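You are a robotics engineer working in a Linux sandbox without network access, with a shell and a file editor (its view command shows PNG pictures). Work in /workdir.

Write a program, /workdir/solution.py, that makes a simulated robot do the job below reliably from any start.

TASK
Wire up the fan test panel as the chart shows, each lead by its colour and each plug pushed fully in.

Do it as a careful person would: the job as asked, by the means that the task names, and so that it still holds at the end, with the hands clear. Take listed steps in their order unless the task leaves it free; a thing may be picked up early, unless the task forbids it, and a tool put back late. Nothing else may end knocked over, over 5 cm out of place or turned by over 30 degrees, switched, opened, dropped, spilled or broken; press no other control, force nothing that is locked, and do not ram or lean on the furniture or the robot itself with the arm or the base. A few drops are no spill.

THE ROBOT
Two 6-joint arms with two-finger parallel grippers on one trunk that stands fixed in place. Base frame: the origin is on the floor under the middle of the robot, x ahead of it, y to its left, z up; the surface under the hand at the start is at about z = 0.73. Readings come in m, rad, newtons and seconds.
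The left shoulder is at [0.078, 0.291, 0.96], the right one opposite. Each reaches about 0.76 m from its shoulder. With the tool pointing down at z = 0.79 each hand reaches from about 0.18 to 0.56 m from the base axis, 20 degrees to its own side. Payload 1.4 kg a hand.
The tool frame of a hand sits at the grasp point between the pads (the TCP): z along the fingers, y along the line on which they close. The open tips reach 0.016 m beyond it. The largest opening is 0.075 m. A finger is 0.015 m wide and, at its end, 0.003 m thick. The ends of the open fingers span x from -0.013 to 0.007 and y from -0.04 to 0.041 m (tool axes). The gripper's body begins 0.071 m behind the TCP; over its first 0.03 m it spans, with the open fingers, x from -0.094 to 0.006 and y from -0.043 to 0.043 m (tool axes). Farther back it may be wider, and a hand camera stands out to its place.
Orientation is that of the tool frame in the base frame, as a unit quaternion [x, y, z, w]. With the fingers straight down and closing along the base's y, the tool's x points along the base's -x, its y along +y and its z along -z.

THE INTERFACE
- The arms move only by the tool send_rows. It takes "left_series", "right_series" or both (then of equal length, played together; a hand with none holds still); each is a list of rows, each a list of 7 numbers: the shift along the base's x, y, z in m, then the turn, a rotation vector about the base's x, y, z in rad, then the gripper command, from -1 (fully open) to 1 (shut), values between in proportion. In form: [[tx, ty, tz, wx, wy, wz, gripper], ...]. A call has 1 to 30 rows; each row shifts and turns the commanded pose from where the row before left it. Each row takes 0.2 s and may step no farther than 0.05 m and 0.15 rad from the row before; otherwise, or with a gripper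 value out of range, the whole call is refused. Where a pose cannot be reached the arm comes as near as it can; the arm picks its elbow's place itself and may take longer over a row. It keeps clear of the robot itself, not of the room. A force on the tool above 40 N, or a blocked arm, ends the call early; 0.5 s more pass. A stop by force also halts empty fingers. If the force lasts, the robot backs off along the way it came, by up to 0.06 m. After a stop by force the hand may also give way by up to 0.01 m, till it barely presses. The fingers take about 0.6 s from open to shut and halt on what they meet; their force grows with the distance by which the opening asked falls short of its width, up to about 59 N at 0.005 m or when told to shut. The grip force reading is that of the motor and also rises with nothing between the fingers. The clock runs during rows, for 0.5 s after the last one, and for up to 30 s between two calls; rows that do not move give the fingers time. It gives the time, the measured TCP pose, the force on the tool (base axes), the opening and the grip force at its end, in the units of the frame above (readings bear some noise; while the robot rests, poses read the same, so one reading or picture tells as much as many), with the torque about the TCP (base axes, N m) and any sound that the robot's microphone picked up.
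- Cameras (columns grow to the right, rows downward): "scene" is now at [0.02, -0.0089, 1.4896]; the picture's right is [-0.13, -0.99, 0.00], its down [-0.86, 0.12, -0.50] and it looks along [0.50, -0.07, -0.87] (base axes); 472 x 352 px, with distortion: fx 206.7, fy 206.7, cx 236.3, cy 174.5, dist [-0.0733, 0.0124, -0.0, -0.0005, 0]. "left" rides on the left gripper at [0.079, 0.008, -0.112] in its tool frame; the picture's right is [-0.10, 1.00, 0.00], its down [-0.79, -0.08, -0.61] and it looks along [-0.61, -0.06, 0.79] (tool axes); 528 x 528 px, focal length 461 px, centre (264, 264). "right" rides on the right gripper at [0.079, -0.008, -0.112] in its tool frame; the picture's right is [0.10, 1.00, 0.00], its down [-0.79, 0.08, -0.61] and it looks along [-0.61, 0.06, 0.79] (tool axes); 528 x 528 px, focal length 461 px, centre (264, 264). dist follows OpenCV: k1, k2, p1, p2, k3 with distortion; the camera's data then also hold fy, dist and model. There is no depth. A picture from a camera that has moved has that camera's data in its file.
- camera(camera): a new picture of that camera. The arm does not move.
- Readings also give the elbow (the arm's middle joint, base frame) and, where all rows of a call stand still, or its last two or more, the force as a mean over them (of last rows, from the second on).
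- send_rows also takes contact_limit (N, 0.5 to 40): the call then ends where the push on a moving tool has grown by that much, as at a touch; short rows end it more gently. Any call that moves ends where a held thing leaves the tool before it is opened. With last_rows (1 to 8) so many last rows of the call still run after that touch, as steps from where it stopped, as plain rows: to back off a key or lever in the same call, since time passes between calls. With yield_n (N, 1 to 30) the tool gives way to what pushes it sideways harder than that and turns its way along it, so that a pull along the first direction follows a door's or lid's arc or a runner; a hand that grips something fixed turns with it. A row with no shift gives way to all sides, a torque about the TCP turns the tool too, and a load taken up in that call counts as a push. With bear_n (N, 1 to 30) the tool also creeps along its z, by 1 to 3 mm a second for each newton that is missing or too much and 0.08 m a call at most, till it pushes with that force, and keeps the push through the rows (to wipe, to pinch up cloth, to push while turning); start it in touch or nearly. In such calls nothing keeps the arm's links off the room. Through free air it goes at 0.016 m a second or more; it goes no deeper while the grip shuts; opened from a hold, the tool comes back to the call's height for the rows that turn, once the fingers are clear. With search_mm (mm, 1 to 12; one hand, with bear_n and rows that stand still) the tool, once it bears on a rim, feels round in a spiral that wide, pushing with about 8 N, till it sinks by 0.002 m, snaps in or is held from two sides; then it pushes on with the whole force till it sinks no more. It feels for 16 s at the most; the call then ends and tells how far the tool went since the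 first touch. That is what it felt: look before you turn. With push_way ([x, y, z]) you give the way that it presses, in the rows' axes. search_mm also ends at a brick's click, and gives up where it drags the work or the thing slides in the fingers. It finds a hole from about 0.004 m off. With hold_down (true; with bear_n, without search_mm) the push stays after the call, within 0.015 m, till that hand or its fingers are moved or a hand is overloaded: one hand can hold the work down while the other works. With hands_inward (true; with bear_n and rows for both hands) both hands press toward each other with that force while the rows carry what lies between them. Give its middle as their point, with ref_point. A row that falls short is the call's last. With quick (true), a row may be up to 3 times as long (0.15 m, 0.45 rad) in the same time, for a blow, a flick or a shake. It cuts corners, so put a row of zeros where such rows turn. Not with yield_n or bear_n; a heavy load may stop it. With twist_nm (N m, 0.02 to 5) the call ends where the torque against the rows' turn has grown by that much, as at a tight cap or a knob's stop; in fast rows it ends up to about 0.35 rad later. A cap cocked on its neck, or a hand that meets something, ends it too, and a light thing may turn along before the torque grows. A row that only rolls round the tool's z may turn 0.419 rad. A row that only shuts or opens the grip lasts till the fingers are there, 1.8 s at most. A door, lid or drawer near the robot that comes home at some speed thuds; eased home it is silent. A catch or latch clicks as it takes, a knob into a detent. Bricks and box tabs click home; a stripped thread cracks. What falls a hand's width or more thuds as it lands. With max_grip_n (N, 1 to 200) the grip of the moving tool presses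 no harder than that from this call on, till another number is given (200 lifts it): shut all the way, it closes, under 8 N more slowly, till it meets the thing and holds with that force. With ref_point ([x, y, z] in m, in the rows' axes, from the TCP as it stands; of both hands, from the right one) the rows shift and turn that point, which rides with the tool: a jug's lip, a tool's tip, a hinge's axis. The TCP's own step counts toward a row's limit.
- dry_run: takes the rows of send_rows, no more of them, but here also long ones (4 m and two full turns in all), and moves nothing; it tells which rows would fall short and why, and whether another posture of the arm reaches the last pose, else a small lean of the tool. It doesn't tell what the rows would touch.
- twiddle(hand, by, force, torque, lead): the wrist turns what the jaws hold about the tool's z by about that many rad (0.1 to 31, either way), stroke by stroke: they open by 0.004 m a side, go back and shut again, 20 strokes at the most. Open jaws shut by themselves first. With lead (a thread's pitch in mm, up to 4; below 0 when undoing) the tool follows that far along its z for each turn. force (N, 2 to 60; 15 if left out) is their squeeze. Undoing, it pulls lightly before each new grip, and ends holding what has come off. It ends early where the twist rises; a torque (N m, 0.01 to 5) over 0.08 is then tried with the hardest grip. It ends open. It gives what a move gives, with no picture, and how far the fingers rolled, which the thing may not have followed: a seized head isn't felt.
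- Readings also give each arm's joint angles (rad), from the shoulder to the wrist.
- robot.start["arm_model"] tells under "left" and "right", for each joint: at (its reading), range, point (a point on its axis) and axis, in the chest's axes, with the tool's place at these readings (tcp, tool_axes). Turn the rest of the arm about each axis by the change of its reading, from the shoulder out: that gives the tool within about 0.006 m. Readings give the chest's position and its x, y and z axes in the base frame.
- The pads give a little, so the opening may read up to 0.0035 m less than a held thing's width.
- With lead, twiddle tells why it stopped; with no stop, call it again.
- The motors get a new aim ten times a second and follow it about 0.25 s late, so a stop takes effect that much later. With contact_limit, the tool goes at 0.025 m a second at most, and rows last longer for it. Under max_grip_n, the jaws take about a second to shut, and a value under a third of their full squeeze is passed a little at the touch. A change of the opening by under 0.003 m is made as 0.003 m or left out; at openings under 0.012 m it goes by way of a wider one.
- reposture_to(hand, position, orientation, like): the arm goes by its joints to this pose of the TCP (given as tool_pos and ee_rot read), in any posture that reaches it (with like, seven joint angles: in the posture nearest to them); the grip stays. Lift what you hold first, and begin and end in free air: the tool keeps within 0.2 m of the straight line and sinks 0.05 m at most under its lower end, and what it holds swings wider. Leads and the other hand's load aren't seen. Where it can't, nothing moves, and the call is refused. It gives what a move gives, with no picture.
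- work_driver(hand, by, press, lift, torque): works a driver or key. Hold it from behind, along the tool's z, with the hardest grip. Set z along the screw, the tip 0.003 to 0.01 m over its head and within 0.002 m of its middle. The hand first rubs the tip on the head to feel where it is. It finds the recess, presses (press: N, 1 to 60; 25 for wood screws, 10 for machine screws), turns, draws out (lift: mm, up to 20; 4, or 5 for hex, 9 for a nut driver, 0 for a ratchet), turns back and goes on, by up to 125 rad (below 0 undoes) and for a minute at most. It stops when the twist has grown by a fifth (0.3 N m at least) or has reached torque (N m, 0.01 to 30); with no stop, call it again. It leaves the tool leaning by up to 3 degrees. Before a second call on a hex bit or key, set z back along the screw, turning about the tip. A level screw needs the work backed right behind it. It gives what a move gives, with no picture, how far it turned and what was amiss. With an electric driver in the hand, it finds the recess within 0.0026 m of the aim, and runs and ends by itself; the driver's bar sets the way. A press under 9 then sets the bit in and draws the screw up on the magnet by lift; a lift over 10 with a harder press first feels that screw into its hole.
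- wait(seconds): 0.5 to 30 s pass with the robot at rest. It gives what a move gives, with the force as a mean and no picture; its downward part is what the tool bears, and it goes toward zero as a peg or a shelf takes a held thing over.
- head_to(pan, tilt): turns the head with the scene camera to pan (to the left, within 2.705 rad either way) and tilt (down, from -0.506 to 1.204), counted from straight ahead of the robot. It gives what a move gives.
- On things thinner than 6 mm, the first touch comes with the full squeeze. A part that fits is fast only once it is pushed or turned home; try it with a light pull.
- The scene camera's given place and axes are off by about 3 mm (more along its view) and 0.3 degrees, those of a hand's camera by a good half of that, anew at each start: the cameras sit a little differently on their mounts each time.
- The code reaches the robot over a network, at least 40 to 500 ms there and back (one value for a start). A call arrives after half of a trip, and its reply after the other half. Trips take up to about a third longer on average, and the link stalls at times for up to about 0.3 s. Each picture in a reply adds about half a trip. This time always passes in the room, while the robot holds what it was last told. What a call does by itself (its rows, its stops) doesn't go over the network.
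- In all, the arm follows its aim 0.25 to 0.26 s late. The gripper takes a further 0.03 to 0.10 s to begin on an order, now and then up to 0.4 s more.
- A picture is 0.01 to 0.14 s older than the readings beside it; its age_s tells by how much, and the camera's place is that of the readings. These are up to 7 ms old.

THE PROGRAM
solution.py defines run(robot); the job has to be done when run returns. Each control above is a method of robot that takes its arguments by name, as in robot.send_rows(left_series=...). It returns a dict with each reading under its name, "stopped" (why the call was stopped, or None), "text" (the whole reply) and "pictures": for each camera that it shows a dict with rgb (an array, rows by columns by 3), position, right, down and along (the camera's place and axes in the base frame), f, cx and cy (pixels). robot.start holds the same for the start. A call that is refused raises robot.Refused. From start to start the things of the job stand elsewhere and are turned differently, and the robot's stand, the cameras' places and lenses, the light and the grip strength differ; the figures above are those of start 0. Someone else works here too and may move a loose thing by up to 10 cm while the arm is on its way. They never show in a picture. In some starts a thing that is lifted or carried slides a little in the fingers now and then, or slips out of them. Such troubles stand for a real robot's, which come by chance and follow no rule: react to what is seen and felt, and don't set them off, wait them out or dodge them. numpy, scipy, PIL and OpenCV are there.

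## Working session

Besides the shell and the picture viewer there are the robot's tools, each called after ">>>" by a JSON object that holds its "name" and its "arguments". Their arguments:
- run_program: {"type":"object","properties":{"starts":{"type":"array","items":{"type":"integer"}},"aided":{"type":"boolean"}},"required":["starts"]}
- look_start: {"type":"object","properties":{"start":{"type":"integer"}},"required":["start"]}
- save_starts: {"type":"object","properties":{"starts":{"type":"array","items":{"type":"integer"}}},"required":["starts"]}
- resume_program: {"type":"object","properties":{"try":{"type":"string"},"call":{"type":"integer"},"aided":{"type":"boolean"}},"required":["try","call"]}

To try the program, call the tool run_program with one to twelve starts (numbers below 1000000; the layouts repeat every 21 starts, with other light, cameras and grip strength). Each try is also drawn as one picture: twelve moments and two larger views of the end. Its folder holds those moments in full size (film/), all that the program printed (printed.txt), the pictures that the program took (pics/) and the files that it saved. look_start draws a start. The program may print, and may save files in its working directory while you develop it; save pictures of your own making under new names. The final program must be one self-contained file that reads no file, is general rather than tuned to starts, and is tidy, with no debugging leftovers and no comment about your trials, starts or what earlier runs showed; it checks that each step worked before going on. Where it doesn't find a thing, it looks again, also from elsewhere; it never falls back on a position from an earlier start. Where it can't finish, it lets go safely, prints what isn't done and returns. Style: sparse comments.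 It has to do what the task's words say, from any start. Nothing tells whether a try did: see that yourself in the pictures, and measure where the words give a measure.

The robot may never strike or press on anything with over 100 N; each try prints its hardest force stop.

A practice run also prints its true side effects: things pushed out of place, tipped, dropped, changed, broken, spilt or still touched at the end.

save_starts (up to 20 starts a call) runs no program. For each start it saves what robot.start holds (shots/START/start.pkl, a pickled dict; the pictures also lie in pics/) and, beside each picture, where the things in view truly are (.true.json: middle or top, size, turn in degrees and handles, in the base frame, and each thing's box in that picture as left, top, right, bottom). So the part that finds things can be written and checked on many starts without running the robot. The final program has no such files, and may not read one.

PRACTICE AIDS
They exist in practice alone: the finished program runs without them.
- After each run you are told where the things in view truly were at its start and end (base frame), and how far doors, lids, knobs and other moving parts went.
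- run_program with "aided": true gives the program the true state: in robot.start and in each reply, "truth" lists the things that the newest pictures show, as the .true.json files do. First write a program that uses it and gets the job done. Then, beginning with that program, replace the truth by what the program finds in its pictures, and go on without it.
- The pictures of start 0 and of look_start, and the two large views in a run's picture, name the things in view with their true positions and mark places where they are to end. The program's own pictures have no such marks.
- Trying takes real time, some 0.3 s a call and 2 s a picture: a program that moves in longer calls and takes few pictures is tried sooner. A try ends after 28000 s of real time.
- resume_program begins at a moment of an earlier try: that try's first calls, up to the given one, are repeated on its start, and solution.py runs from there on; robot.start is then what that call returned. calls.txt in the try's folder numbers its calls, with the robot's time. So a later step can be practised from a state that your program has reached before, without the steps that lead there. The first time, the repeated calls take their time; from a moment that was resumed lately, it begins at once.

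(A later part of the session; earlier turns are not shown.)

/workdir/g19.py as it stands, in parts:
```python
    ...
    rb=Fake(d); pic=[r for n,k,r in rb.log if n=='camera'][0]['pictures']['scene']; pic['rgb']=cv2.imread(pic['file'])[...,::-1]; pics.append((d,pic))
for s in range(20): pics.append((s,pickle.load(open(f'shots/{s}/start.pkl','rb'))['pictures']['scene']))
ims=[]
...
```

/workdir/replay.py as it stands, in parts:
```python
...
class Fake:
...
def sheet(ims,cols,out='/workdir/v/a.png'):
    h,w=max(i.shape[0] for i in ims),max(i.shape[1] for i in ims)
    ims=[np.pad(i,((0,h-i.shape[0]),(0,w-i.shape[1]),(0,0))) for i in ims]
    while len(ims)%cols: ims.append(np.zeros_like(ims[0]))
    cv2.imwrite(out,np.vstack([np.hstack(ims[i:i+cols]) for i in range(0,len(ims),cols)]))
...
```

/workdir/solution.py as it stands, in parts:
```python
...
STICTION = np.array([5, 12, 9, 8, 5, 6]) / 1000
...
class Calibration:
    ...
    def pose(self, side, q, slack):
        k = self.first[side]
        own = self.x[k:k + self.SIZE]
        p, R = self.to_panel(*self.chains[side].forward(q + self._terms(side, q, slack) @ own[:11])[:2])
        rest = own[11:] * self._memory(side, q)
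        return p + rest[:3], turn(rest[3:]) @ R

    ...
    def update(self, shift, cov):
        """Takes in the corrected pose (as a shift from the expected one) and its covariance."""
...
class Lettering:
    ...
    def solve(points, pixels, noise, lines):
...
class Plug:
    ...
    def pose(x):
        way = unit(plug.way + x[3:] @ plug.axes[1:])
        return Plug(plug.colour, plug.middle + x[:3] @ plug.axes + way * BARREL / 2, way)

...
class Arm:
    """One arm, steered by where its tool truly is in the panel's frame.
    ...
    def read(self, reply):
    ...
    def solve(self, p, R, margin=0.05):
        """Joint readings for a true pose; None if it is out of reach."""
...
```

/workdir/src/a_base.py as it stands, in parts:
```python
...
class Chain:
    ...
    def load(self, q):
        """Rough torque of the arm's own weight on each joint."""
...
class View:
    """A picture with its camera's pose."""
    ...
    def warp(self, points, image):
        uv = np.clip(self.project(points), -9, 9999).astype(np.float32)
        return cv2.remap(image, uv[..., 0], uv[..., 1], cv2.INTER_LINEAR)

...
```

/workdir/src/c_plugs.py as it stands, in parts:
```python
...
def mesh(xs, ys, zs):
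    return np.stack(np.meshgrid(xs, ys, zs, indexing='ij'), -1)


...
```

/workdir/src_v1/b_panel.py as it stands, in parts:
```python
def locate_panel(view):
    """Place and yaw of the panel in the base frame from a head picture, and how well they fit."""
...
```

View /workdir/v/a.png

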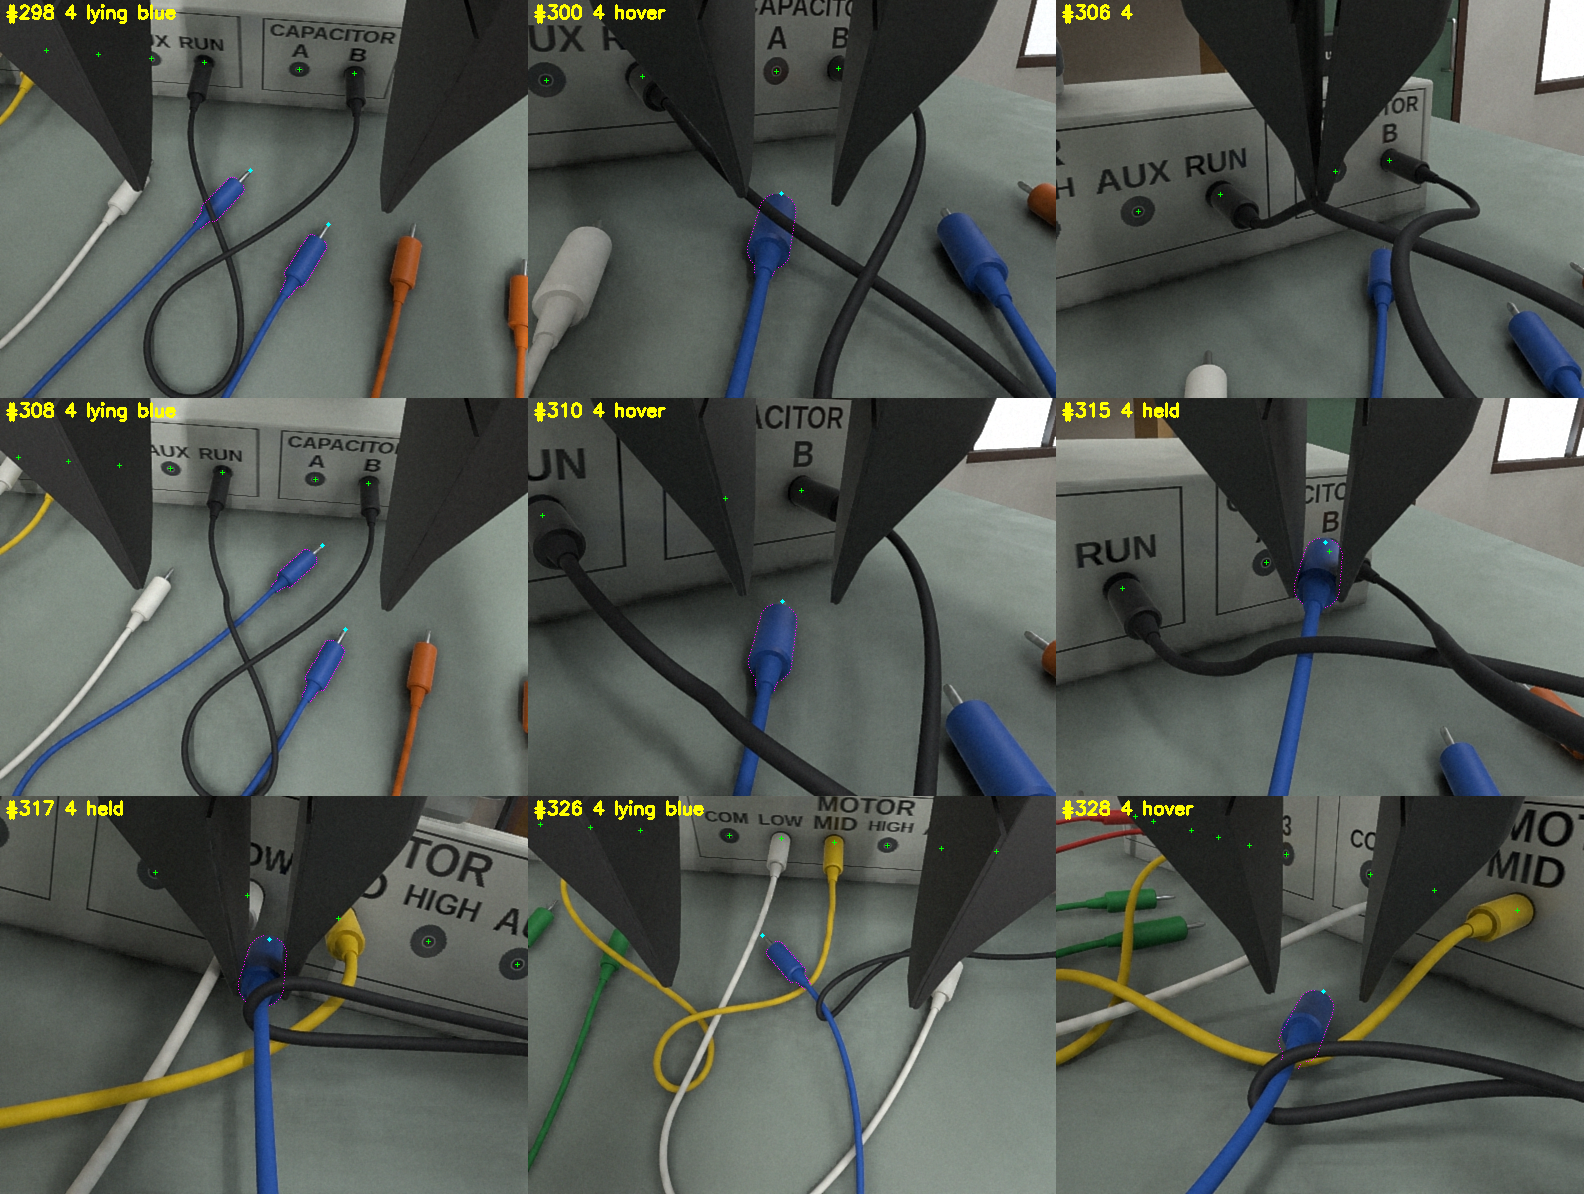

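```bash
cd /workdir && cat g37.py; ls shots/0 shots/0/pics; python3 - <<'E'
import json,glob
f=glob.glob('/workdir/shots/0/pics/*scene*.true.json')[0]; d=json.load(open(f)); print(type(d), len(d)); print(json.dumps(d)[:900])
E
```

```text
from truthlib import *
import time
for n in R8:
    r=Run(n); rb=Fake(r.d); G2=load(build.source(),rb,True); job=G2['Wiring'](rb)
    job.find_panel(); o=job.order()
    cost={(a,b):G2['hindrance'](job.sockets(a),job.places[b][:2]) for a,b in itertools.permutations(COLOURS,2)}
    print(n,o,{a[:3]+'>'+b[:3]:round(float(cost[a,b]),1) for a,b in itertools.combinations(o,2) if cost[a,b]>.25})
job.overview=lambda *a:None
t=time.time(); p=job.places['blue'][0]; print(p.shoulder,job.free_spot(p,1,G2['Hold'](job.arms[1])).shoulder,time.time()-t)
t=time.time(); print(job.free_spot(p,6,G2['Hold'](job.arms[1],.23,.07)).shoulder,time.time()-t)
shots/0:
pics
start.pkl

shots/0/pics:
000_left.json
000_left.png
000_left.true.json
000_right.json
000_right.png
000_right.true.json
000_scene.json
000_scene.png
000_scene.true.json
<class 'dict'> 2
{"time_s": 0.0, "things": [{"name": "yellow test lead", "centre": [0.463, 0.369, 0.733], "corners": [[0.54, 0.444, 0.736], [0.381, 0.361, 0.732], [0.402, 0.314, 0.732], [0.575, 0.386, 0.736]], "top_z": 0.737, "box": [117, 169, 147, 202]}, {"name": "yellow test plug", "centre": [0.562, 0.457, 0.736], "size": [0.013, 0.013, 0.055], "yaw": -59.0, "tilt": 90, "foot_top_z": [0.73, 0.743], "box": [112, 161, 118, 170]}, {"name": "yellow test plug", "centre": [0.597, 0.399, 0.736], "size": [0.013, 0.013, 0.055], "yaw": -59.0, "tilt": 90, "foot_top_z": [0.73, 0.743]}, {"name": "red test lead", "centre": [0.346, 0.304, 0.734], "corners": [[0.272, 0.338, 0.732], [0.264, 0.291, 0.732], [0.441, 0.274, 0.736], [0.446, 0.313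, 0.737]], "top_z": 0.739, "box": [134, 185, 156, 231]}, {"name": "red test plug", "centre": [0.471, 0.32, 0.738], "size": [0.013, 0.013, 0.055], "yaw": 105.0, "tilt": 92, "foot_top
```

```bash
cd /workdir && cat > g41.py <<'E'
from look import *
import json
ims=[]; lay={}
for s in range(20):
    st=pickle.load(open(f'shots/{s}/start.pkl','rb')); v=View(st['pictures']['scene'])
    score,o,yaw=locate_panel(v)
    grid=mesh(np.arange(.14,-.36,-.0025),np.arange(.62,-.58,-.0025),.004)[:,:,0]+o
    im=v.warp(grid,v.rgb).clip(0,255).astype(np.uint8)[...,::-1].copy()
    th=[]
    for c in('scene','left','right'): th+=json.load(open(f'shots/{s}/pics/000_{c}.true.json'))['things']
    ps={(t['name'].split()[0],tuple(t['centre'])):t for t in th if 'plug' in t['name']}
    lay[s]=(o,[(c,np.array(p)-o,t['yaw']) for (c,p),t in ps.items()])
    cv2.putText(im,f'{s} x{o[0]:.2f} y{o[1]:.2f} n{len(ps)}',(3,14),0,.5,(0,0,255),2); ims.append(im)
pickle.dump(lay,open('v/lay.pkl','wb')); sheet(ims,4)
E
python3 g41.py
```

```text
(no output)
```

View /workdir/v/a.png

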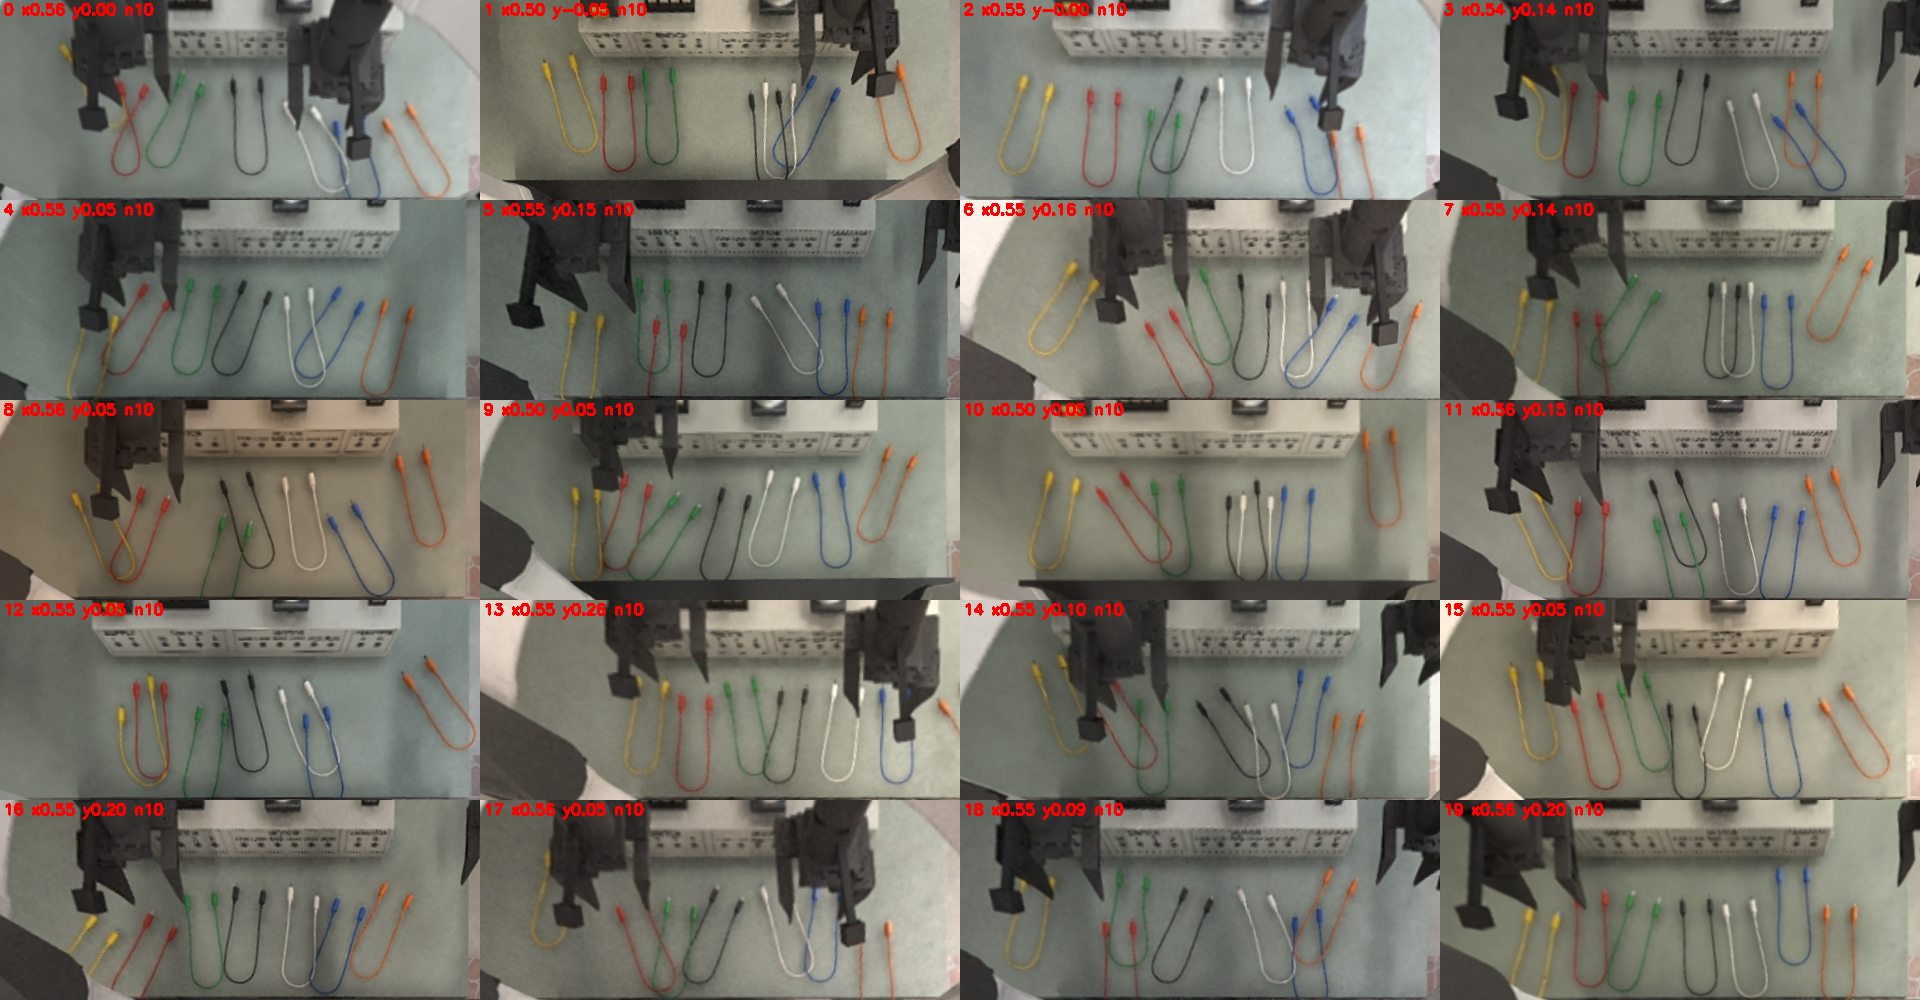

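```bash
cd /workdir && cat > g42.py <<'E'
from replay import *
import sys
d='runs/'+sys.argv[1]
rb=Fake(d); src=open(d+'/solution.py').read().split('import pickle as _pickle')[0]
G=load(src,rb,True); globals().update({k:v for k,v in G.items() if k not in('run','shown')})
old=Arm.route; fails=[]; lags=[]
def route(self,goal,boxes,start=None):
    try: return old(self,goal,boxes,start)
    except Setback:
        fails.append((rb.n,self.side,self.calibration.x.copy(),dict(self.calibration.seen_at),self.q,start or self.pose,goal,boxes,max(self.width,self.grip))); raise
Arm.route=route
om=Arm.move
def move(self,*poses,**k):
    qs=[self.q]+[self.solve(*p,margin=0.0) for p in poses]
    om(self,*poses,**k)
    if all(q is not None for q in qs): lags.append((qs[-1]-qs[-2],self.lag,self.chain.load(self.q),self.pose[0][2],self.held is not None))
Arm.move=move
try: G['run'](rb)
except End: pass
pickle.dump((rb.start['arm_model'],rb.start['chest position'],fails,lags),open(f'v/fails_{sys.argv[1]}.pkl','wb')); print(len(fails),len(lags))
E
(time python3 g42.py 011_start2) 2>&1 | tail -5 & (python3 g42.py 011_start4) ; wait
cat > g43.py <<'E'
from look import *
L=[l for n in('011_start2','011_start4') for l in pickle.load(open(f'v/fails_{n}.pkl','rb'))[3] if l[3]>.035]
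d,lag,load=(np.array([l[i] for l in L]) for i in range(3))
for j in range(6):
    m=(abs(d[:,j])>.02)&(abs(lag[:,j])<.04); s=np.sign(d[m,j]); w=abs(load[m,j])
    A=np.c_[s,s*w,np.ones(m.sum()),w]; x=np.linalg.lstsq(A,lag[m,j]*1000,rcond=None)[0]
    A2=A[:,:2]; x2=np.linalg.lstsq(A2,lag[m,j]*1000,rcond=None)[0]
    print(j,m.sum(),'load',np.percentile(w,[5,50,95]),x,'rms',np.std(lag[m,j]*1000-A@x).round(1),x2,np.std(lag[m,j]*1000-A2@x2).round(1),'old',np.sqrt(np.mean((lag[m,j]*1000-s*STICTION[j]*1000)**2)).round(1))
E
python3 g43.py
```

```text
bash: line 154:  4448 Killed                     python3 g42.py 011_start2

real	0m49.730s
user	0m41.871s
sys	0m3.999sbash:  4449 Killed                     ( python3 g42.py 011_start4 )
Traceback (most recent call last):
  File "/workdir/g43.py", line 2, in <module>
    L=[l for n in('011_start2','011_start4') for l in pickle.load(open(f'v/fails_{n}.pkl','rb'))[3] if l[3]>.035]
                                                                  ~~~~^^^^^^^^^^^^^^^^^^^^^^^^^
FileNotFoundError: [Errno 2] No such file or directory: 'v/fails_011_start2.pkl'
```

```bash
cd /workdir && ls && wc -l src/*.py && cat src/a_base.py
```

```text
back.pkl
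build.py
cal.pkl
det.pkl
ends.py
g1.py
g10.py
g11.py
g12.py
g13.py
g14.py
g15.py
g16.py
g17.py
g18.py
g19.py
g2.py
g20.py
g21.py
g22.py
g23.py
g24.py
g25.py
g26.py
g27.py
g28.py
g29.py
g3.py
g30.py
g31.py
g32.py
g33.py
g34.py
g35.py
g36.py
g37.py
g38.py
g39.py
g4.py
g40.py
g41.py
g42.py
g43.py
g5.py
g6.py
g7.py
g8.py
g9.py
harness.py
kin.py
lags.pkl
look.py
mkresume.py
mont.py
o32.txt
obs.pkl
pan.py
pics
plugobs.pkl
r1.py
r2.py
r3.py
replay.py
reshow.py
runs
shots
solution.py
src
src_v1
start0
t1.py
truthlib.py
v
x1.py
x2.py
x3.py
x4.py
x5.py
x6.py
  309 src/a_base.py
  261 src/b_panel.py
  304 src/c_plugs.py
  225 src/d_arm.py
  569 src/e_task.py
 1668 total
"""Wires up the fan test panel.

Work is done in the panel's frame: the origin lies on the table under the middle of the
socket face, x points into the panel, y to the left, z up. A plug is given by the middle
of its shoulder (where the pin leaves the barrel) and the direction of its pin.
"""
import itertools

import cv2
import numpy as np
from scipy.ndimage import gaussian_filter, gaussian_filter1d, map_coordinates, maximum_filter
from scipy.optimize import linear_sum_assignment
from scipy.spatial.transform import Rotation

TABLE_Z = 0.73
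X, Y, Z = np.eye(3)

NAMES = 'L N IN 1 2 3 COM LOW MID HIGH AUX RUN A B'.split()
SOCKET_Y = np.array([305, 265, 195, 155, 115, 75, 5, -35, -75, -115, -155, -195, -265, -305]) / 1000
SOCKET_Z, SOCKET_R = 0.042, 0.0075
GROUPS = [(0, 1), (2, 5), (6, 11), (12, 13)]
FRAME_SIDE, FRAME_TOP, FRAME_BOTTOM = 0.0266, 0.0851, 0.0182
# The panel's case, the parts on top of it and its feet.
PANEL = [np.array([[0, -0.34, 0], [0.11, 0.34, 0.092]]), np.array([[0.017, -0.33, 0], [0.11, 0.33, 0.155]]),
         np.array([[0.008, -0.36, 0], [0.11, 0.36, 0.008]])]
TABLE = np.array([[-0.34, -0.56, -0.01], [0.2, 0.66, 0.02]])
WALL = np.array([[-1, 0.66, 0], [1, 1, 1]])

PIN, BARREL, RELIEF, RADIUS, AXIS_Z, CORD_R = 0.014, 0.030, 0.0115, 0.0069, 0.0065, 0.0022
HUES = {'red': 28, 'orange': 57, 'yellow': 81, 'green': 170, 'blue': 245}
COLOURS = list(HUES) + ['black', 'white']

JOINTS = [0, 1, 3, 4, 5, 6]
STICTION = np.array([5, 12, 9, 8, 5, 6]) / 1000
STIFFNESS = np.array([75, 75, 75, 10, 10, 10])
PLAY = 0.0028
MOUNT = {'left': ([0.079, 0.0078, -0.1119], [-0.49642, -0.54776, 1.60167]),
         'right': ([0.079, -0.0078, -0.1119], [-0.53348, -0.48403, 1.41548])}
# One shut finger as the hand camera sees it, in tool axes.
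FINGER = np.array([[8, 23, -68], [7, 23, -54], [6, 7, -10], [6, 2.1, 16], [5.5, 0.1, 16.5],
                   [-7.5, 1, 19.5], [-46, 1.8, -26], [-60, 2, -62]]) / 1000
FINGER_PAD = np.array([[7, 23, -54], [5.5, 0.1, 16.5], [5, 4, -52], [6, 4, -70]]) / 1000
GAP = 0.075
# The back of a hand camera, in tool axes, has to stay ahead of the robot's stand or above it.
CAMERA_BACK, STAND_X = np.array([0.1, 0, -0.12]), 0.178


def turn(w):
    return Rotation.from_rotvec(w).as_matrix()


def rotvec(R):
    return Rotation.from_matrix(R).as_rotvec()


def unit(v):
    return v / np.linalg.norm(v, axis=-1, keepdims=True)


def norm(v):
    return float(np.linalg.norm(v))


def wrap(a):
    return (a + np.pi) % (2 * np.pi) - np.pi


def heading(yaw):
    return np.array([np.cos(yaw), np.sin(yaw), 0.0])


def attitude(yaw, pitch):
    """Tool axes with the fingers leaning forward from straight down by pitch."""
    return turn(Z * yaw) @ turn(-Y * pitch) @ np.diag([-1.0, 1.0, -1.0])


def on_face(y, z):
    y, z = np.broadcast_arrays(y, z)
    return np.stack([np.zeros(y.shape), y, z], -1)


def socket(k):
    return np.array([0.0, SOCKET_Y[k], SOCKET_Z])


def inside(points, box):
    return ((points >= box[0]) & (points <= box[1])).all(-1)


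def robust_fit(residuals, noise, prior, steps=4, start=0.0):
    """Gauss-Newton with Cauchy weights about a zero-mean prior. Gives mean, covariance, weights."""
    x, info = start + np.zeros(len(prior)), np.linalg.inv(prior)
    r = residuals(x)
    jac = np.stack([(residuals(x + e * 1e-5) - r) / 1e-5 for e in np.eye(len(x))], 1)
    for step in range(steps):
        scale = 2 * noise * max(1.0, 2.0 ** (steps - 3 - step))
        w = 1 / (1 + (r / scale) ** 2)
        hess = info + jac.T @ (jac * (w / noise ** 2)[:, None])
        x = x - np.linalg.solve(hess, info @ x + jac.T @ (w * r / noise ** 2))
        r = residuals(x)
    return x, np.linalg.inv(hess), w


class Chain:
    """Kinematics of one arm in the base frame."""

    def __init__(self, model, chest):
        self.at = np.array(model['at'])[JOINTS]
        self.range = np.array(model['range'])[JOINTS]
        self.points = np.array(model['point'])[JOINTS] + chest
        self.axes = unit(np.array(model['axis'])[JOINTS])
        self.skews = [np.cross(np.eye(3), a) for a in self.axes]
        self.tcp = np.array(model['tcp']) + chest
        self.tool = Rotation.from_matrix(np.array(model['tool_axes']).T).as_matrix()

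    def forward(self, q):
        """Tool position, axes, Jacobian and the joints' places."""
        R, t, axes, points = np.eye(3), np.zeros(3), [], []
        for a, p, k, angle in zip(self.axes, self.points, self.skews, q - self.at):
            axes.append(R @ a)
            points.append(R @ p + t)
            R = R @ (np.eye(3) + np.sin(angle) * k + (1 - np.cos(angle)) * k @ k)
            t = points[-1] - R @ p
        tcp, axes, points = R @ self.tcp + t, np.array(axes), np.array(points)
        return tcp, R @ self.tool, np.r_[np.cross(axes, tcp - points).T, axes.T], points

    def inverse(self, p, R, q):
        """Joint angles near q that give the pose, or None."""
        for _ in range(30):
            tcp, tool, jac, _ = self.forward(q)
            error = np.r_[p - tcp, rotvec(R @ tool.T)]
            if np.abs(error).max() < 1e-5:
                return q
            step = np.linalg.solve(jac.T @ jac + 1e-4 * np.eye(6), jac.T @ error)
            q = q + step * min(1.0, 0.5 / np.abs(step).max())
        return None

    def load(self, q):
        """Rough torque of the arm's own weight on each joint."""
        tcp, tool, jac, at = self.forward(q)
        parts = [((at[1] + at[2]) / 2, 1.2, 2), ((at[2] + at[3]) / 2, 1.0, 3), (at[4], 0.6, 4),
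                 (tcp - tool @ [0.044, 0, 0.11], 0.8, 6)]
        torque = np.zeros(6)
        for centre, mass, n in parts:
            torque[:n] += (jac[3:, :n].T * np.cross(centre - at[:n], -9.8 * mass * Z)).sum(1)
        return torque


class Calibration:
    """Kalman filter for where the hands truly are, fed by what they see of the panel.

    State: the panel's place and yaw, then for each arm its joint offsets, its sag, its
    backlash and a short-lived rest of the pose error.
    """
    SIZE = 17
    REST = np.array([0.0008] * 3 + [0.0025] * 3)

    def __init__(self, chains):
        self.first = {side: 4 + self.SIZE * k for k, side in enumerate(chains)}
        self.chains = chains
        self.x = np.zeros(4 + 2 * self.SIZE)
        self.x[:3] = 0.5, 0, TABLE_Z
        self.cov = np.zeros((len(self.x),) * 2)
        self.cov[:4, :4] = np.diag([0.006, 0.004, 0.002, 0.01]) ** 2
        self.seen_at = {side: chain.at for side, chain in chains.items()}
        for side, k in self.first.items():
            jac = chains[side].forward(chains[side].at)[2][:3]
            info = np.diag(np.radians([1.5, 1.5, 2, 3, 3, 3]) ** -2) + jac.T @ jac / 0.01 ** 2
            self.cov[k:k + 6, k:k + 6] = np.linalg.inv(info)
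            rest = np.r_[0.001, 0.003, 0.003, 0.0004, 0.0005, self.REST]
            self.cov[k + 6:k + self.SIZE, k + 6:k + self.SIZE] = np.diag(rest ** 2)
            self.x[k + 9:k + 11] = PLAY, -0.0008

    def to_panel(self, p, R):
        W = turn(-Z * self.x[3])
        return W @ (p - self.x[:3]), W @ R

    def to_base(self, p, R):
        W = turn(Z * self.x[3])
        return W @ p + self.x[:3], W @ R

    def _terms(self, side, q, slack):
        terms = np.c_[np.eye(6), np.zeros((6, 5))]
        terms[[1, 2, 3], [6, 7, 8]] = (self.chains[side].load(q) - [0, 6, 4, 0, 0, 0])[1:4]
        terms[[0, 1], [9, 10]] = slack
        return terms

    def _memory(self, side, q):
        return np.exp(-norm(q - self.seen_at[side]) / 0.5)

    def pose(self, side, q, slack):
        k = self.first[side]
        own = self.x[k:k + self.SIZE]
        p, R = self.to_panel(*self.chains[side].forward(q + self._terms(side, q, slack) @ own[:11])[:2])
        rest = own[11:] * self._memory(side, q)
        return p + rest[:3], turn(rest[3:]) @ R

    def joints(self, side, p, R, seed, slack):
        """The readings at which the tool is truly at this pose, or None."""
        k = self.first[side]
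        own, q = self.x[k:k + self.SIZE], seed
        for _ in range(2):
            rest = own[11:] * self._memory(side, q)
            true = self.chains[side].inverse(*self.to_base(p - rest[:3], turn(-rest[3:]) @ R), q)
            if true is None:
                return None
            q = true - self._terms(side, true, slack) @ own[:11]
        return q

    def expect(self, side, q, slack):
        """Moves the filter on to these readings and gives the covariance of the tool's pose."""
        k = self.first[side]
        rest = slice(k + 11, k + self.SIZE)
        keep = min(self._memory(side, q), 0.95)
        self.x[rest] *= keep
        self.cov[rest] *= keep
        self.cov[:, rest] *= keep
        self.cov[rest, rest] += np.diag(self.REST ** 2) * (1 - keep ** 2)
        self.seen_at[side] = q
        terms, W = self._terms(side, q, slack), turn(-Z * self.x[3])
        jac = self.chains[side].forward(q + terms @ self.x[k:k + 11])[2]
        self.jac = np.zeros((6, len(self.x)))
        self.jac[:3, :3] = -W
        self.jac[:, 3] = -np.r_[np.cross(Z, self.pose(side, q, slack)[0]), Z]
        self.jac[:, k:k + 11] = np.r_[W @ jac[:3], W @ jac[3:]] @ terms
        self.jac[:, rest] = np.eye(6)
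        return self.jac @ self.cov @ self.jac.T

    def update(self, shift, cov):
        """Takes in the corrected pose (as a shift from the expected one) and its covariance."""
        prior = self.jac @ self.cov @ self.jac.T
        gain = self.cov @ self.jac.T @ np.linalg.inv(prior)
        self.x = self.x + gain @ shift
        self.cov = self.cov - gain @ (prior - cov) @ gain.T
        self.cov = (self.cov + self.cov.T) / 2


class View:
    """A picture with its camera's pose."""

    def __init__(self, picture, p=None, R=None):
        self.rgb = picture['rgb'].astype(np.float32)
        self.grey = self.rgb.mean(2)
        self.f = np.array([picture['f'], picture.get('fy', picture['f'])])
        self.centre = np.array([picture['cx'], picture['cy']]) - 0.5
        self.dist = picture.get('dist')
        self.p = np.array(picture['position']) if p is None else p
        self.R = np.c_[picture['right'], picture['down'], picture['along']] if R is None else R
        self.free = np.ones(self.grey.shape, np.float32)
        self.tool = None
        self.registered = False
        self.colours = self.edges = None

    def project(self, points):
        local = (points - self.p) @ self.R
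        uv = local[..., :2] / np.maximum(local[..., 2:], 1e-3)
        if self.dist is not None:
            r2 = np.minimum((uv ** 2).sum(-1, keepdims=True), 9.0)
            uv = uv * (1 + self.dist[0] * r2 + self.dist[1] * r2 ** 2)
        return uv * self.f + self.centre

    def at(self, uv, image, outside=0.0):
        if image.ndim == 3:
            return np.stack([self.at(uv, image[..., c], outside) for c in range(image.shape[2])], -1)
        return map_coordinates(image, [uv[..., 1], uv[..., 0]], order=1, cval=outside)

    def sample(self, points):
        """Grey values at these points; NaN where they are hidden or out of the picture."""
        uv = self.project(points)
        return np.where(self.at(uv, self.free) > 0.99, self.at(uv, self.grey), np.nan)

    def warp(self, points, image):
        uv = np.clip(self.project(points), -9, 9999).astype(np.float32)
        return cv2.remap(image, uv[..., 0], uv[..., 1], cv2.INTER_LINEAR)

    def on_table(self, uv):
        """Where the rays through these pixels meet the table."""
        flat = (uv - self.centre) / self.f
        if self.dist is not None:
            flat = cv2.undistortPoints(flat.reshape(-1, 1, 2), np.eye(3), np.array(self.dist)).reshape(uv.shape)
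        rays = np.concatenate([flat, np.ones(uv.shape[:-1] + (1,))], -1) @ self.R.T
        return self.p + rays * (-self.p[2] / np.minimum(rays[..., 2:], -0.01))

    def blocked(self, points, low, high):
        """Whether a box lies between the camera and each point."""
        rays = points - self.p + 1e-9
        a, b = (low - self.p) / rays, (high - self.p) / rays
        return np.maximum(np.minimum(a, b).max(-1), 0) < np.minimum(np.maximum(a, b).min(-1), 1)

    def moved(self, shift):
        """Camera pose after a shift and turn about the tool's point."""
        R = turn(shift[3:])
        return self.tool[0] + shift[:3] + R @ (self.p - self.tool[0]), R @ self.R

    def move(self, shift):
        self.p, self.R = self.moved(shift)
        self.tool = self.tool[0] + shift[:3], turn(shift[3:]) @ self.tool[1]

    def mask_fingers(self, width):
        hidden = np.zeros(self.grey.shape, np.uint8)
        for sign, outline in itertools.product((-1, 1), (FINGER, FINGER_PAD)):
            points = (outline + Y * width / 2) * [1, sign, 1]
            uv = self.project(self.tool[0] + points @ self.tool[1].T)
            cv2.fillPoly(hidden, [np.round(uv * 8).astype(np.int32)], 1, shift=3)
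        self.fingers = hidden.copy()
        hidden[int(0.745 * len(hidden)):] = 1
        self.free = 1 - cv2.dilate(hidden, np.ones((7, 7), np.uint8)).astype(np.float32)
```

```bash
cd /workdir && cat src/d_arm.py
```

```text
class Setback(Exception):
    """A step did not work; the hand lets go safely and the plug is tried anew."""


def hand_points(p, R, width):
    """Points on the fingers, the gripper's body and its camera."""
    edge = np.linspace(FINGER, np.roll(FINGER, 1, 0), 4, endpoint=False).reshape(-1, 3) + Y * width / 2
    body = mesh((-0.094, -0.044, 0.006), (-0.043, 0, 0.043), (-0.071, -0.11)).reshape(-1, 3)
    camera = mesh((0.06, 0.1), (-0.03, 0.03), (-0.135, -0.1)).reshape(-1, 3)
    return p + np.r_[edge, edge * [1, -1, 1], body, camera] @ R.T


def clearance(pose, width, boxes):
    points, boxes = hand_points(*pose, width)[:, None], np.array(boxes)
    outside = np.maximum(boxes[:, 0] - points, points - boxes[:, 1])
    return float((np.linalg.norm(np.maximum(outside, 0), axis=2) + np.minimum(outside.max(2), 0)).min())


def between(a, b, count):
    spin = rotvec(b[1] @ a[1].T)
    return [(a[0] + t * (b[0] - a[0]), turn(t * spin) @ a[1]) for t in np.linspace(0, 1, count + 1)[1:]]


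class Arm:
    """One arm, steered by where its tool truly is in the panel's frame.

    aim is what the joints are told, q what they read, push the part of the aim that makes force.
    """

    def __init__(self, robot, side, chain, calibration):
        self.robot, self.side, self.chain, self.calibration = robot, side, chain, calibration
        self.sign = 1 if side == 'left' else -1
        self.mount = np.array(MOUNT[side][0]), turn(MOUNT[side][1])
        self.play, self.swing = 0.0, chain.at[0]
        self.read(robot.start)
        self.aim, self.push, self.grip = self.q, np.zeros(6), GAP
        self.held = self.grasped = None
        self.parked = False

    def read(self, reply):
        q = np.array(reply[self.side + '_joint angles'])[JOINTS]
        tcp, _, jac, _ = self.chain.forward(q)
        error = np.array(reply[self.side + '_tool_pos']) - tcp
        self.q = q + jac[:3].T @ np.linalg.solve(jac[:3] @ jac[:3].T + 0.02 * np.eye(3), error)
        self.width = reply[self.side + '_gripper_width']
        self.force = np.array(reply[self.side + '_force'])
        self.play, self.swing = self.play_at(self.q), self.q[0]

    def play_at(self, q):
        return float(np.clip(self.play - (q[0] - self.swing) / PLAY, -1, 1))

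    @property
    def lag(self):
        return self.aim - self.push - self.q

    @property
    def slack(self):
        return np.array([self.play, np.clip(self.lag[1] / STICTION[1], -1, 1)])

    @property
    def pose(self):
        return self.calibration.pose(self.side, self.q, self.slack)

    def solve(self, p, R, margin=0.05):
        """Joint readings for a true pose; None if it is out of reach."""
        out = self.calibration.to_base(p, R)[0] - self.chain.points[0]
        seed = np.array([-np.arctan2(out[1], out[0]), 0.6, 1.3, 0.3, 1.57, 0.0])
        q = self.calibration.joints(self.side, p, R, seed, np.zeros(2))
        if q is None or (q < self.chain.range[:, 0] + margin).any() or (q > self.chain.range[:, 1] - margin).any():
            return None
        tcp, tool = self.chain.forward(q)[:2]
        camera = tcp + tool @ CAMERA_BACK
        over_stand = camera[2] > 0.93 and norm((camera - self.chain.points[0])[:2]) > 0.125 + margin / 10
        return q if q[2] > 0.2 + 2 * margin and (over_stand or camera[0] > STAND_X + margin / 10) else None

    def lead(self, p, R, before):
        """Readings and the aim that bring the tool to rest at a pose, leading each joint by its stiction."""
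        q = self.solve(p, R, margin=0.0)
        if q is not None:
            way = np.tanh((q - before) / 0.004)
            q = self.calibration.joints(self.side, p, R, q, np.array([self.play_at(q), way[1]]))
        if q is None:
            raise Setback('a pose is out of reach')
        return q, q + STICTION * way

    def rows_to(self, aim, grip=None, step=0.045):
        (p0, R0), (p1, R1) = self.chain.forward(self.aim)[:2], self.chain.forward(aim)[:2]
        shift, spin = p1 - p0, rotvec(R1 @ R0.T)
        count = int(np.ceil(max(1, norm(shift) / step, norm(spin) / 0.14)))
        self.aim, self.grip, self.parked = aim, self.grip if grip is None else grip, False
        return [[*(shift / count).tolist(), *(spin / count).tolist(), 1 - 2 * self.grip / GAP] for _ in range(count)]

    def still(self, count):
        return [[0.0] * 6 + [1 - 2 * self.grip / GAP] for _ in range(count)]

    def rows(self, *poses, grip=None, step=0.045):
        aims, q = [], self.q
        for pose in poses:
            self.play, self.swing = self.play_at(q), q[0]
            q, aim = self.lead(*pose, q)
            aims.append(aim)
        self.push = np.zeros(6)
        return [row for aim in aims for row in self.rows_to(aim, grip, step)]

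    def resync(self):
        """After a stop or a shortfall the aim is unknown, so it is set to where the arm is."""
        self.aim, self.push = self.q, np.zeros(6)
        p, R = self.chain.forward(self.q)[:2]
        try:
            self.read(self.robot.reposture_to(hand=self.side, position=p.tolist(), like=np.insert(self.q, 2, 0).tolist(),
                                              orientation=Rotation.from_matrix(R).as_quat().tolist()))
        except self.robot.Refused:
            pass

    def take_in(self, reply):
        """Gives what went wrong in a call, if anything."""
        self.read(reply)
        trouble = reply['stopped'] or ('the arm fell short' if 'out of reach' in reply['text'] else None)
        if trouble:
            note('TROUBLE', trouble, [line for line in reply['text'].split('\n') if 'out of reach' in line])
            self.resync()
        return trouble

    def send(self, rows):
        """Gives what went wrong, if anything, and what was heard."""
        heard = ''
        for k in range(0, len(rows), 30):
            reply = self.robot.send_rows(**{self.side + '_series': rows[k:k + 30]})
            heard += str(reply.get('heard', ''))
            trouble = self.take_in(reply)
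            if trouble:
                break
        note('     ', self.side, 'at', self.pose[0] * 1000, 'lag', self.lag * 1000, 'F', self.force, 'w', self.width * 1000, heard)
        return trouble, heard

    def move(self, *poses, grip=None, step=0.045, settle=0):
        trouble, _ = self.send(self.rows(*poses, grip=grip, step=step) + self.still(settle))
        if trouble:
            raise Setback(trouble)

    def reach(self, *poses, step=0.045):
        """Like move, but makes up for what the soft joints leave over at the last pose."""
        self.move(*poses, step=step)
        for _ in range(2):
            note('reached', (self.pose[0] - poses[-1][0]) * 1000)
            if norm(self.pose[0] - poses[-1][0]) > 0.003:
                self.move(poses[-1])

    def reaches(self, *poses, margin=0.08):
        return all(self.solve(*pose, margin=margin) is not None for pose in poses)

    def set_grip(self, grip):
        self.grip = grip
        self.send(self.still(1))

    def route(self, goal, boxes, start=None):
        """Poses that lead to the goal and keep the hand off the boxes."""
        start, width = start or self.pose, max(self.width, self.grip)
        least = min(0.012, clearance(start, width, boxes), clearance(goal, width, boxes)) - 0.002
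        shoulder = self.calibration.to_panel(self.chain.points[0], np.eye(3))[0]
        for inward, (back, up) in itertools.product((0, 0.05), ((0, 0), (0.03, 0.02), (0.05, 0.05), (0, 0.08), (0.05, 0.12), (-0.04, 0.02), (-0.08, 0.02))):
            poses = [(p + [-back, inward * np.sign(shoulder[1] - p[1]), up], R) for p, R in (start, goal) if up] + [goal]
            path = [pose for a, b in zip([start] + poses, poses) for pose in between(a, b, 2 + int(norm(a[0] - b[0]) / 0.02))]
            if all(clearance(pose, width, boxes) > least for pose in path) and self.reaches(*poses, *path[2::3], margin=0.0):
                return poses
        raise Setback('no free way for the hand')

    @property
    def tip(self):
        """Where the held plug's pin ends."""
        p, R = self.pose
        return p + R @ self.held.tip

    def tip_jacobian(self):
        _, R, jac, _ = self.chain.forward(self.q)
        return turn(-Z * self.calibration.x[3]) @ (jac[:3] + np.cross(jac[3:].T, R @ self.held.tip).T)

    def press(self, forces, base=None):
        """Pushes the held plug toward the panel by loading the soft joints, one row for each force."""
        base = self.aim - self.push if base is None else base
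        per_newton, rows = self.tip_jacobian()[0] / STIFFNESS, []
        for force in forces:
            self.push = per_newton * force
            rows += self.rows_to(base + self.push)
        return self.send(rows)

    def steer(self, goal, tolerance, tries):
        """Nudges the shoulder and the wrist till the pin will meet the face at the goal."""
        for attempt in range(tries + 1):
            jac, tip = self.tip_jacobian(), self.tip
            slope = np.zeros(2) if self.push.any() else jac[1:, 3] / jac[0, 3]
            error = (goal - tip)[1:] + slope * tip[0]
            note('steer', (tip - goal) * 1000, 'error', error * 1000)
            if abs(error).max() < tolerance or attempt == tries:
                return norm(error)
            joints, aim = [1, 4], self.aim.copy()
            changes = np.linalg.solve(jac[1:, joints] - np.outer(slope, jac[0, joints]), error)
            for j, change, own in zip(joints, changes, error[::-1]):
                if abs(own) > 0.7 * tolerance:
                    way = np.sign(change)
                    aim[j] = self.q[j] + self.push[j] + change + way * max(0.9 * STICTION[j], way * self.lag[j])
            if self.send(self.rows_to(aim))[0]:
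                raise Setback('stopped in front of the socket')

    def shoot(self):
        picture = self.robot.camera(camera=self.side)['pictures'][self.side]
        read = View(picture)
        R = Rotation.from_matrix(read.R @ turn(MOUNT[self.side][1]).T).as_matrix()
        q = self.chain.inverse(read.p - R @ MOUNT[self.side][0], R, self.q)
        self.q = self.q if q is None else q
        return picture, self.width, self.q, self.slack

    def look(self, lettering, shot=None):
        """A view from the hand; the panel in it corrects the calibration."""
        picture, width, q, slack = shot or self.shoot()
        prior = self.calibration.expect(self.side, q, slack)
        p, R = self.calibration.pose(self.side, q, slack)
        view = View(picture, p + R @ self.mount[0], R @ self.mount[1])
        view.tool = p, R
        view.mask_fingers(width)
        result = register(view, prior, lettering)
        if result:
            self.calibration.update(*result)
        note(self.side, 'look', result and np.r_[result[0][:3] * 1000, np.degrees(result[0][3:])], 'at', view.tool[0] * 1000)
        return view
```

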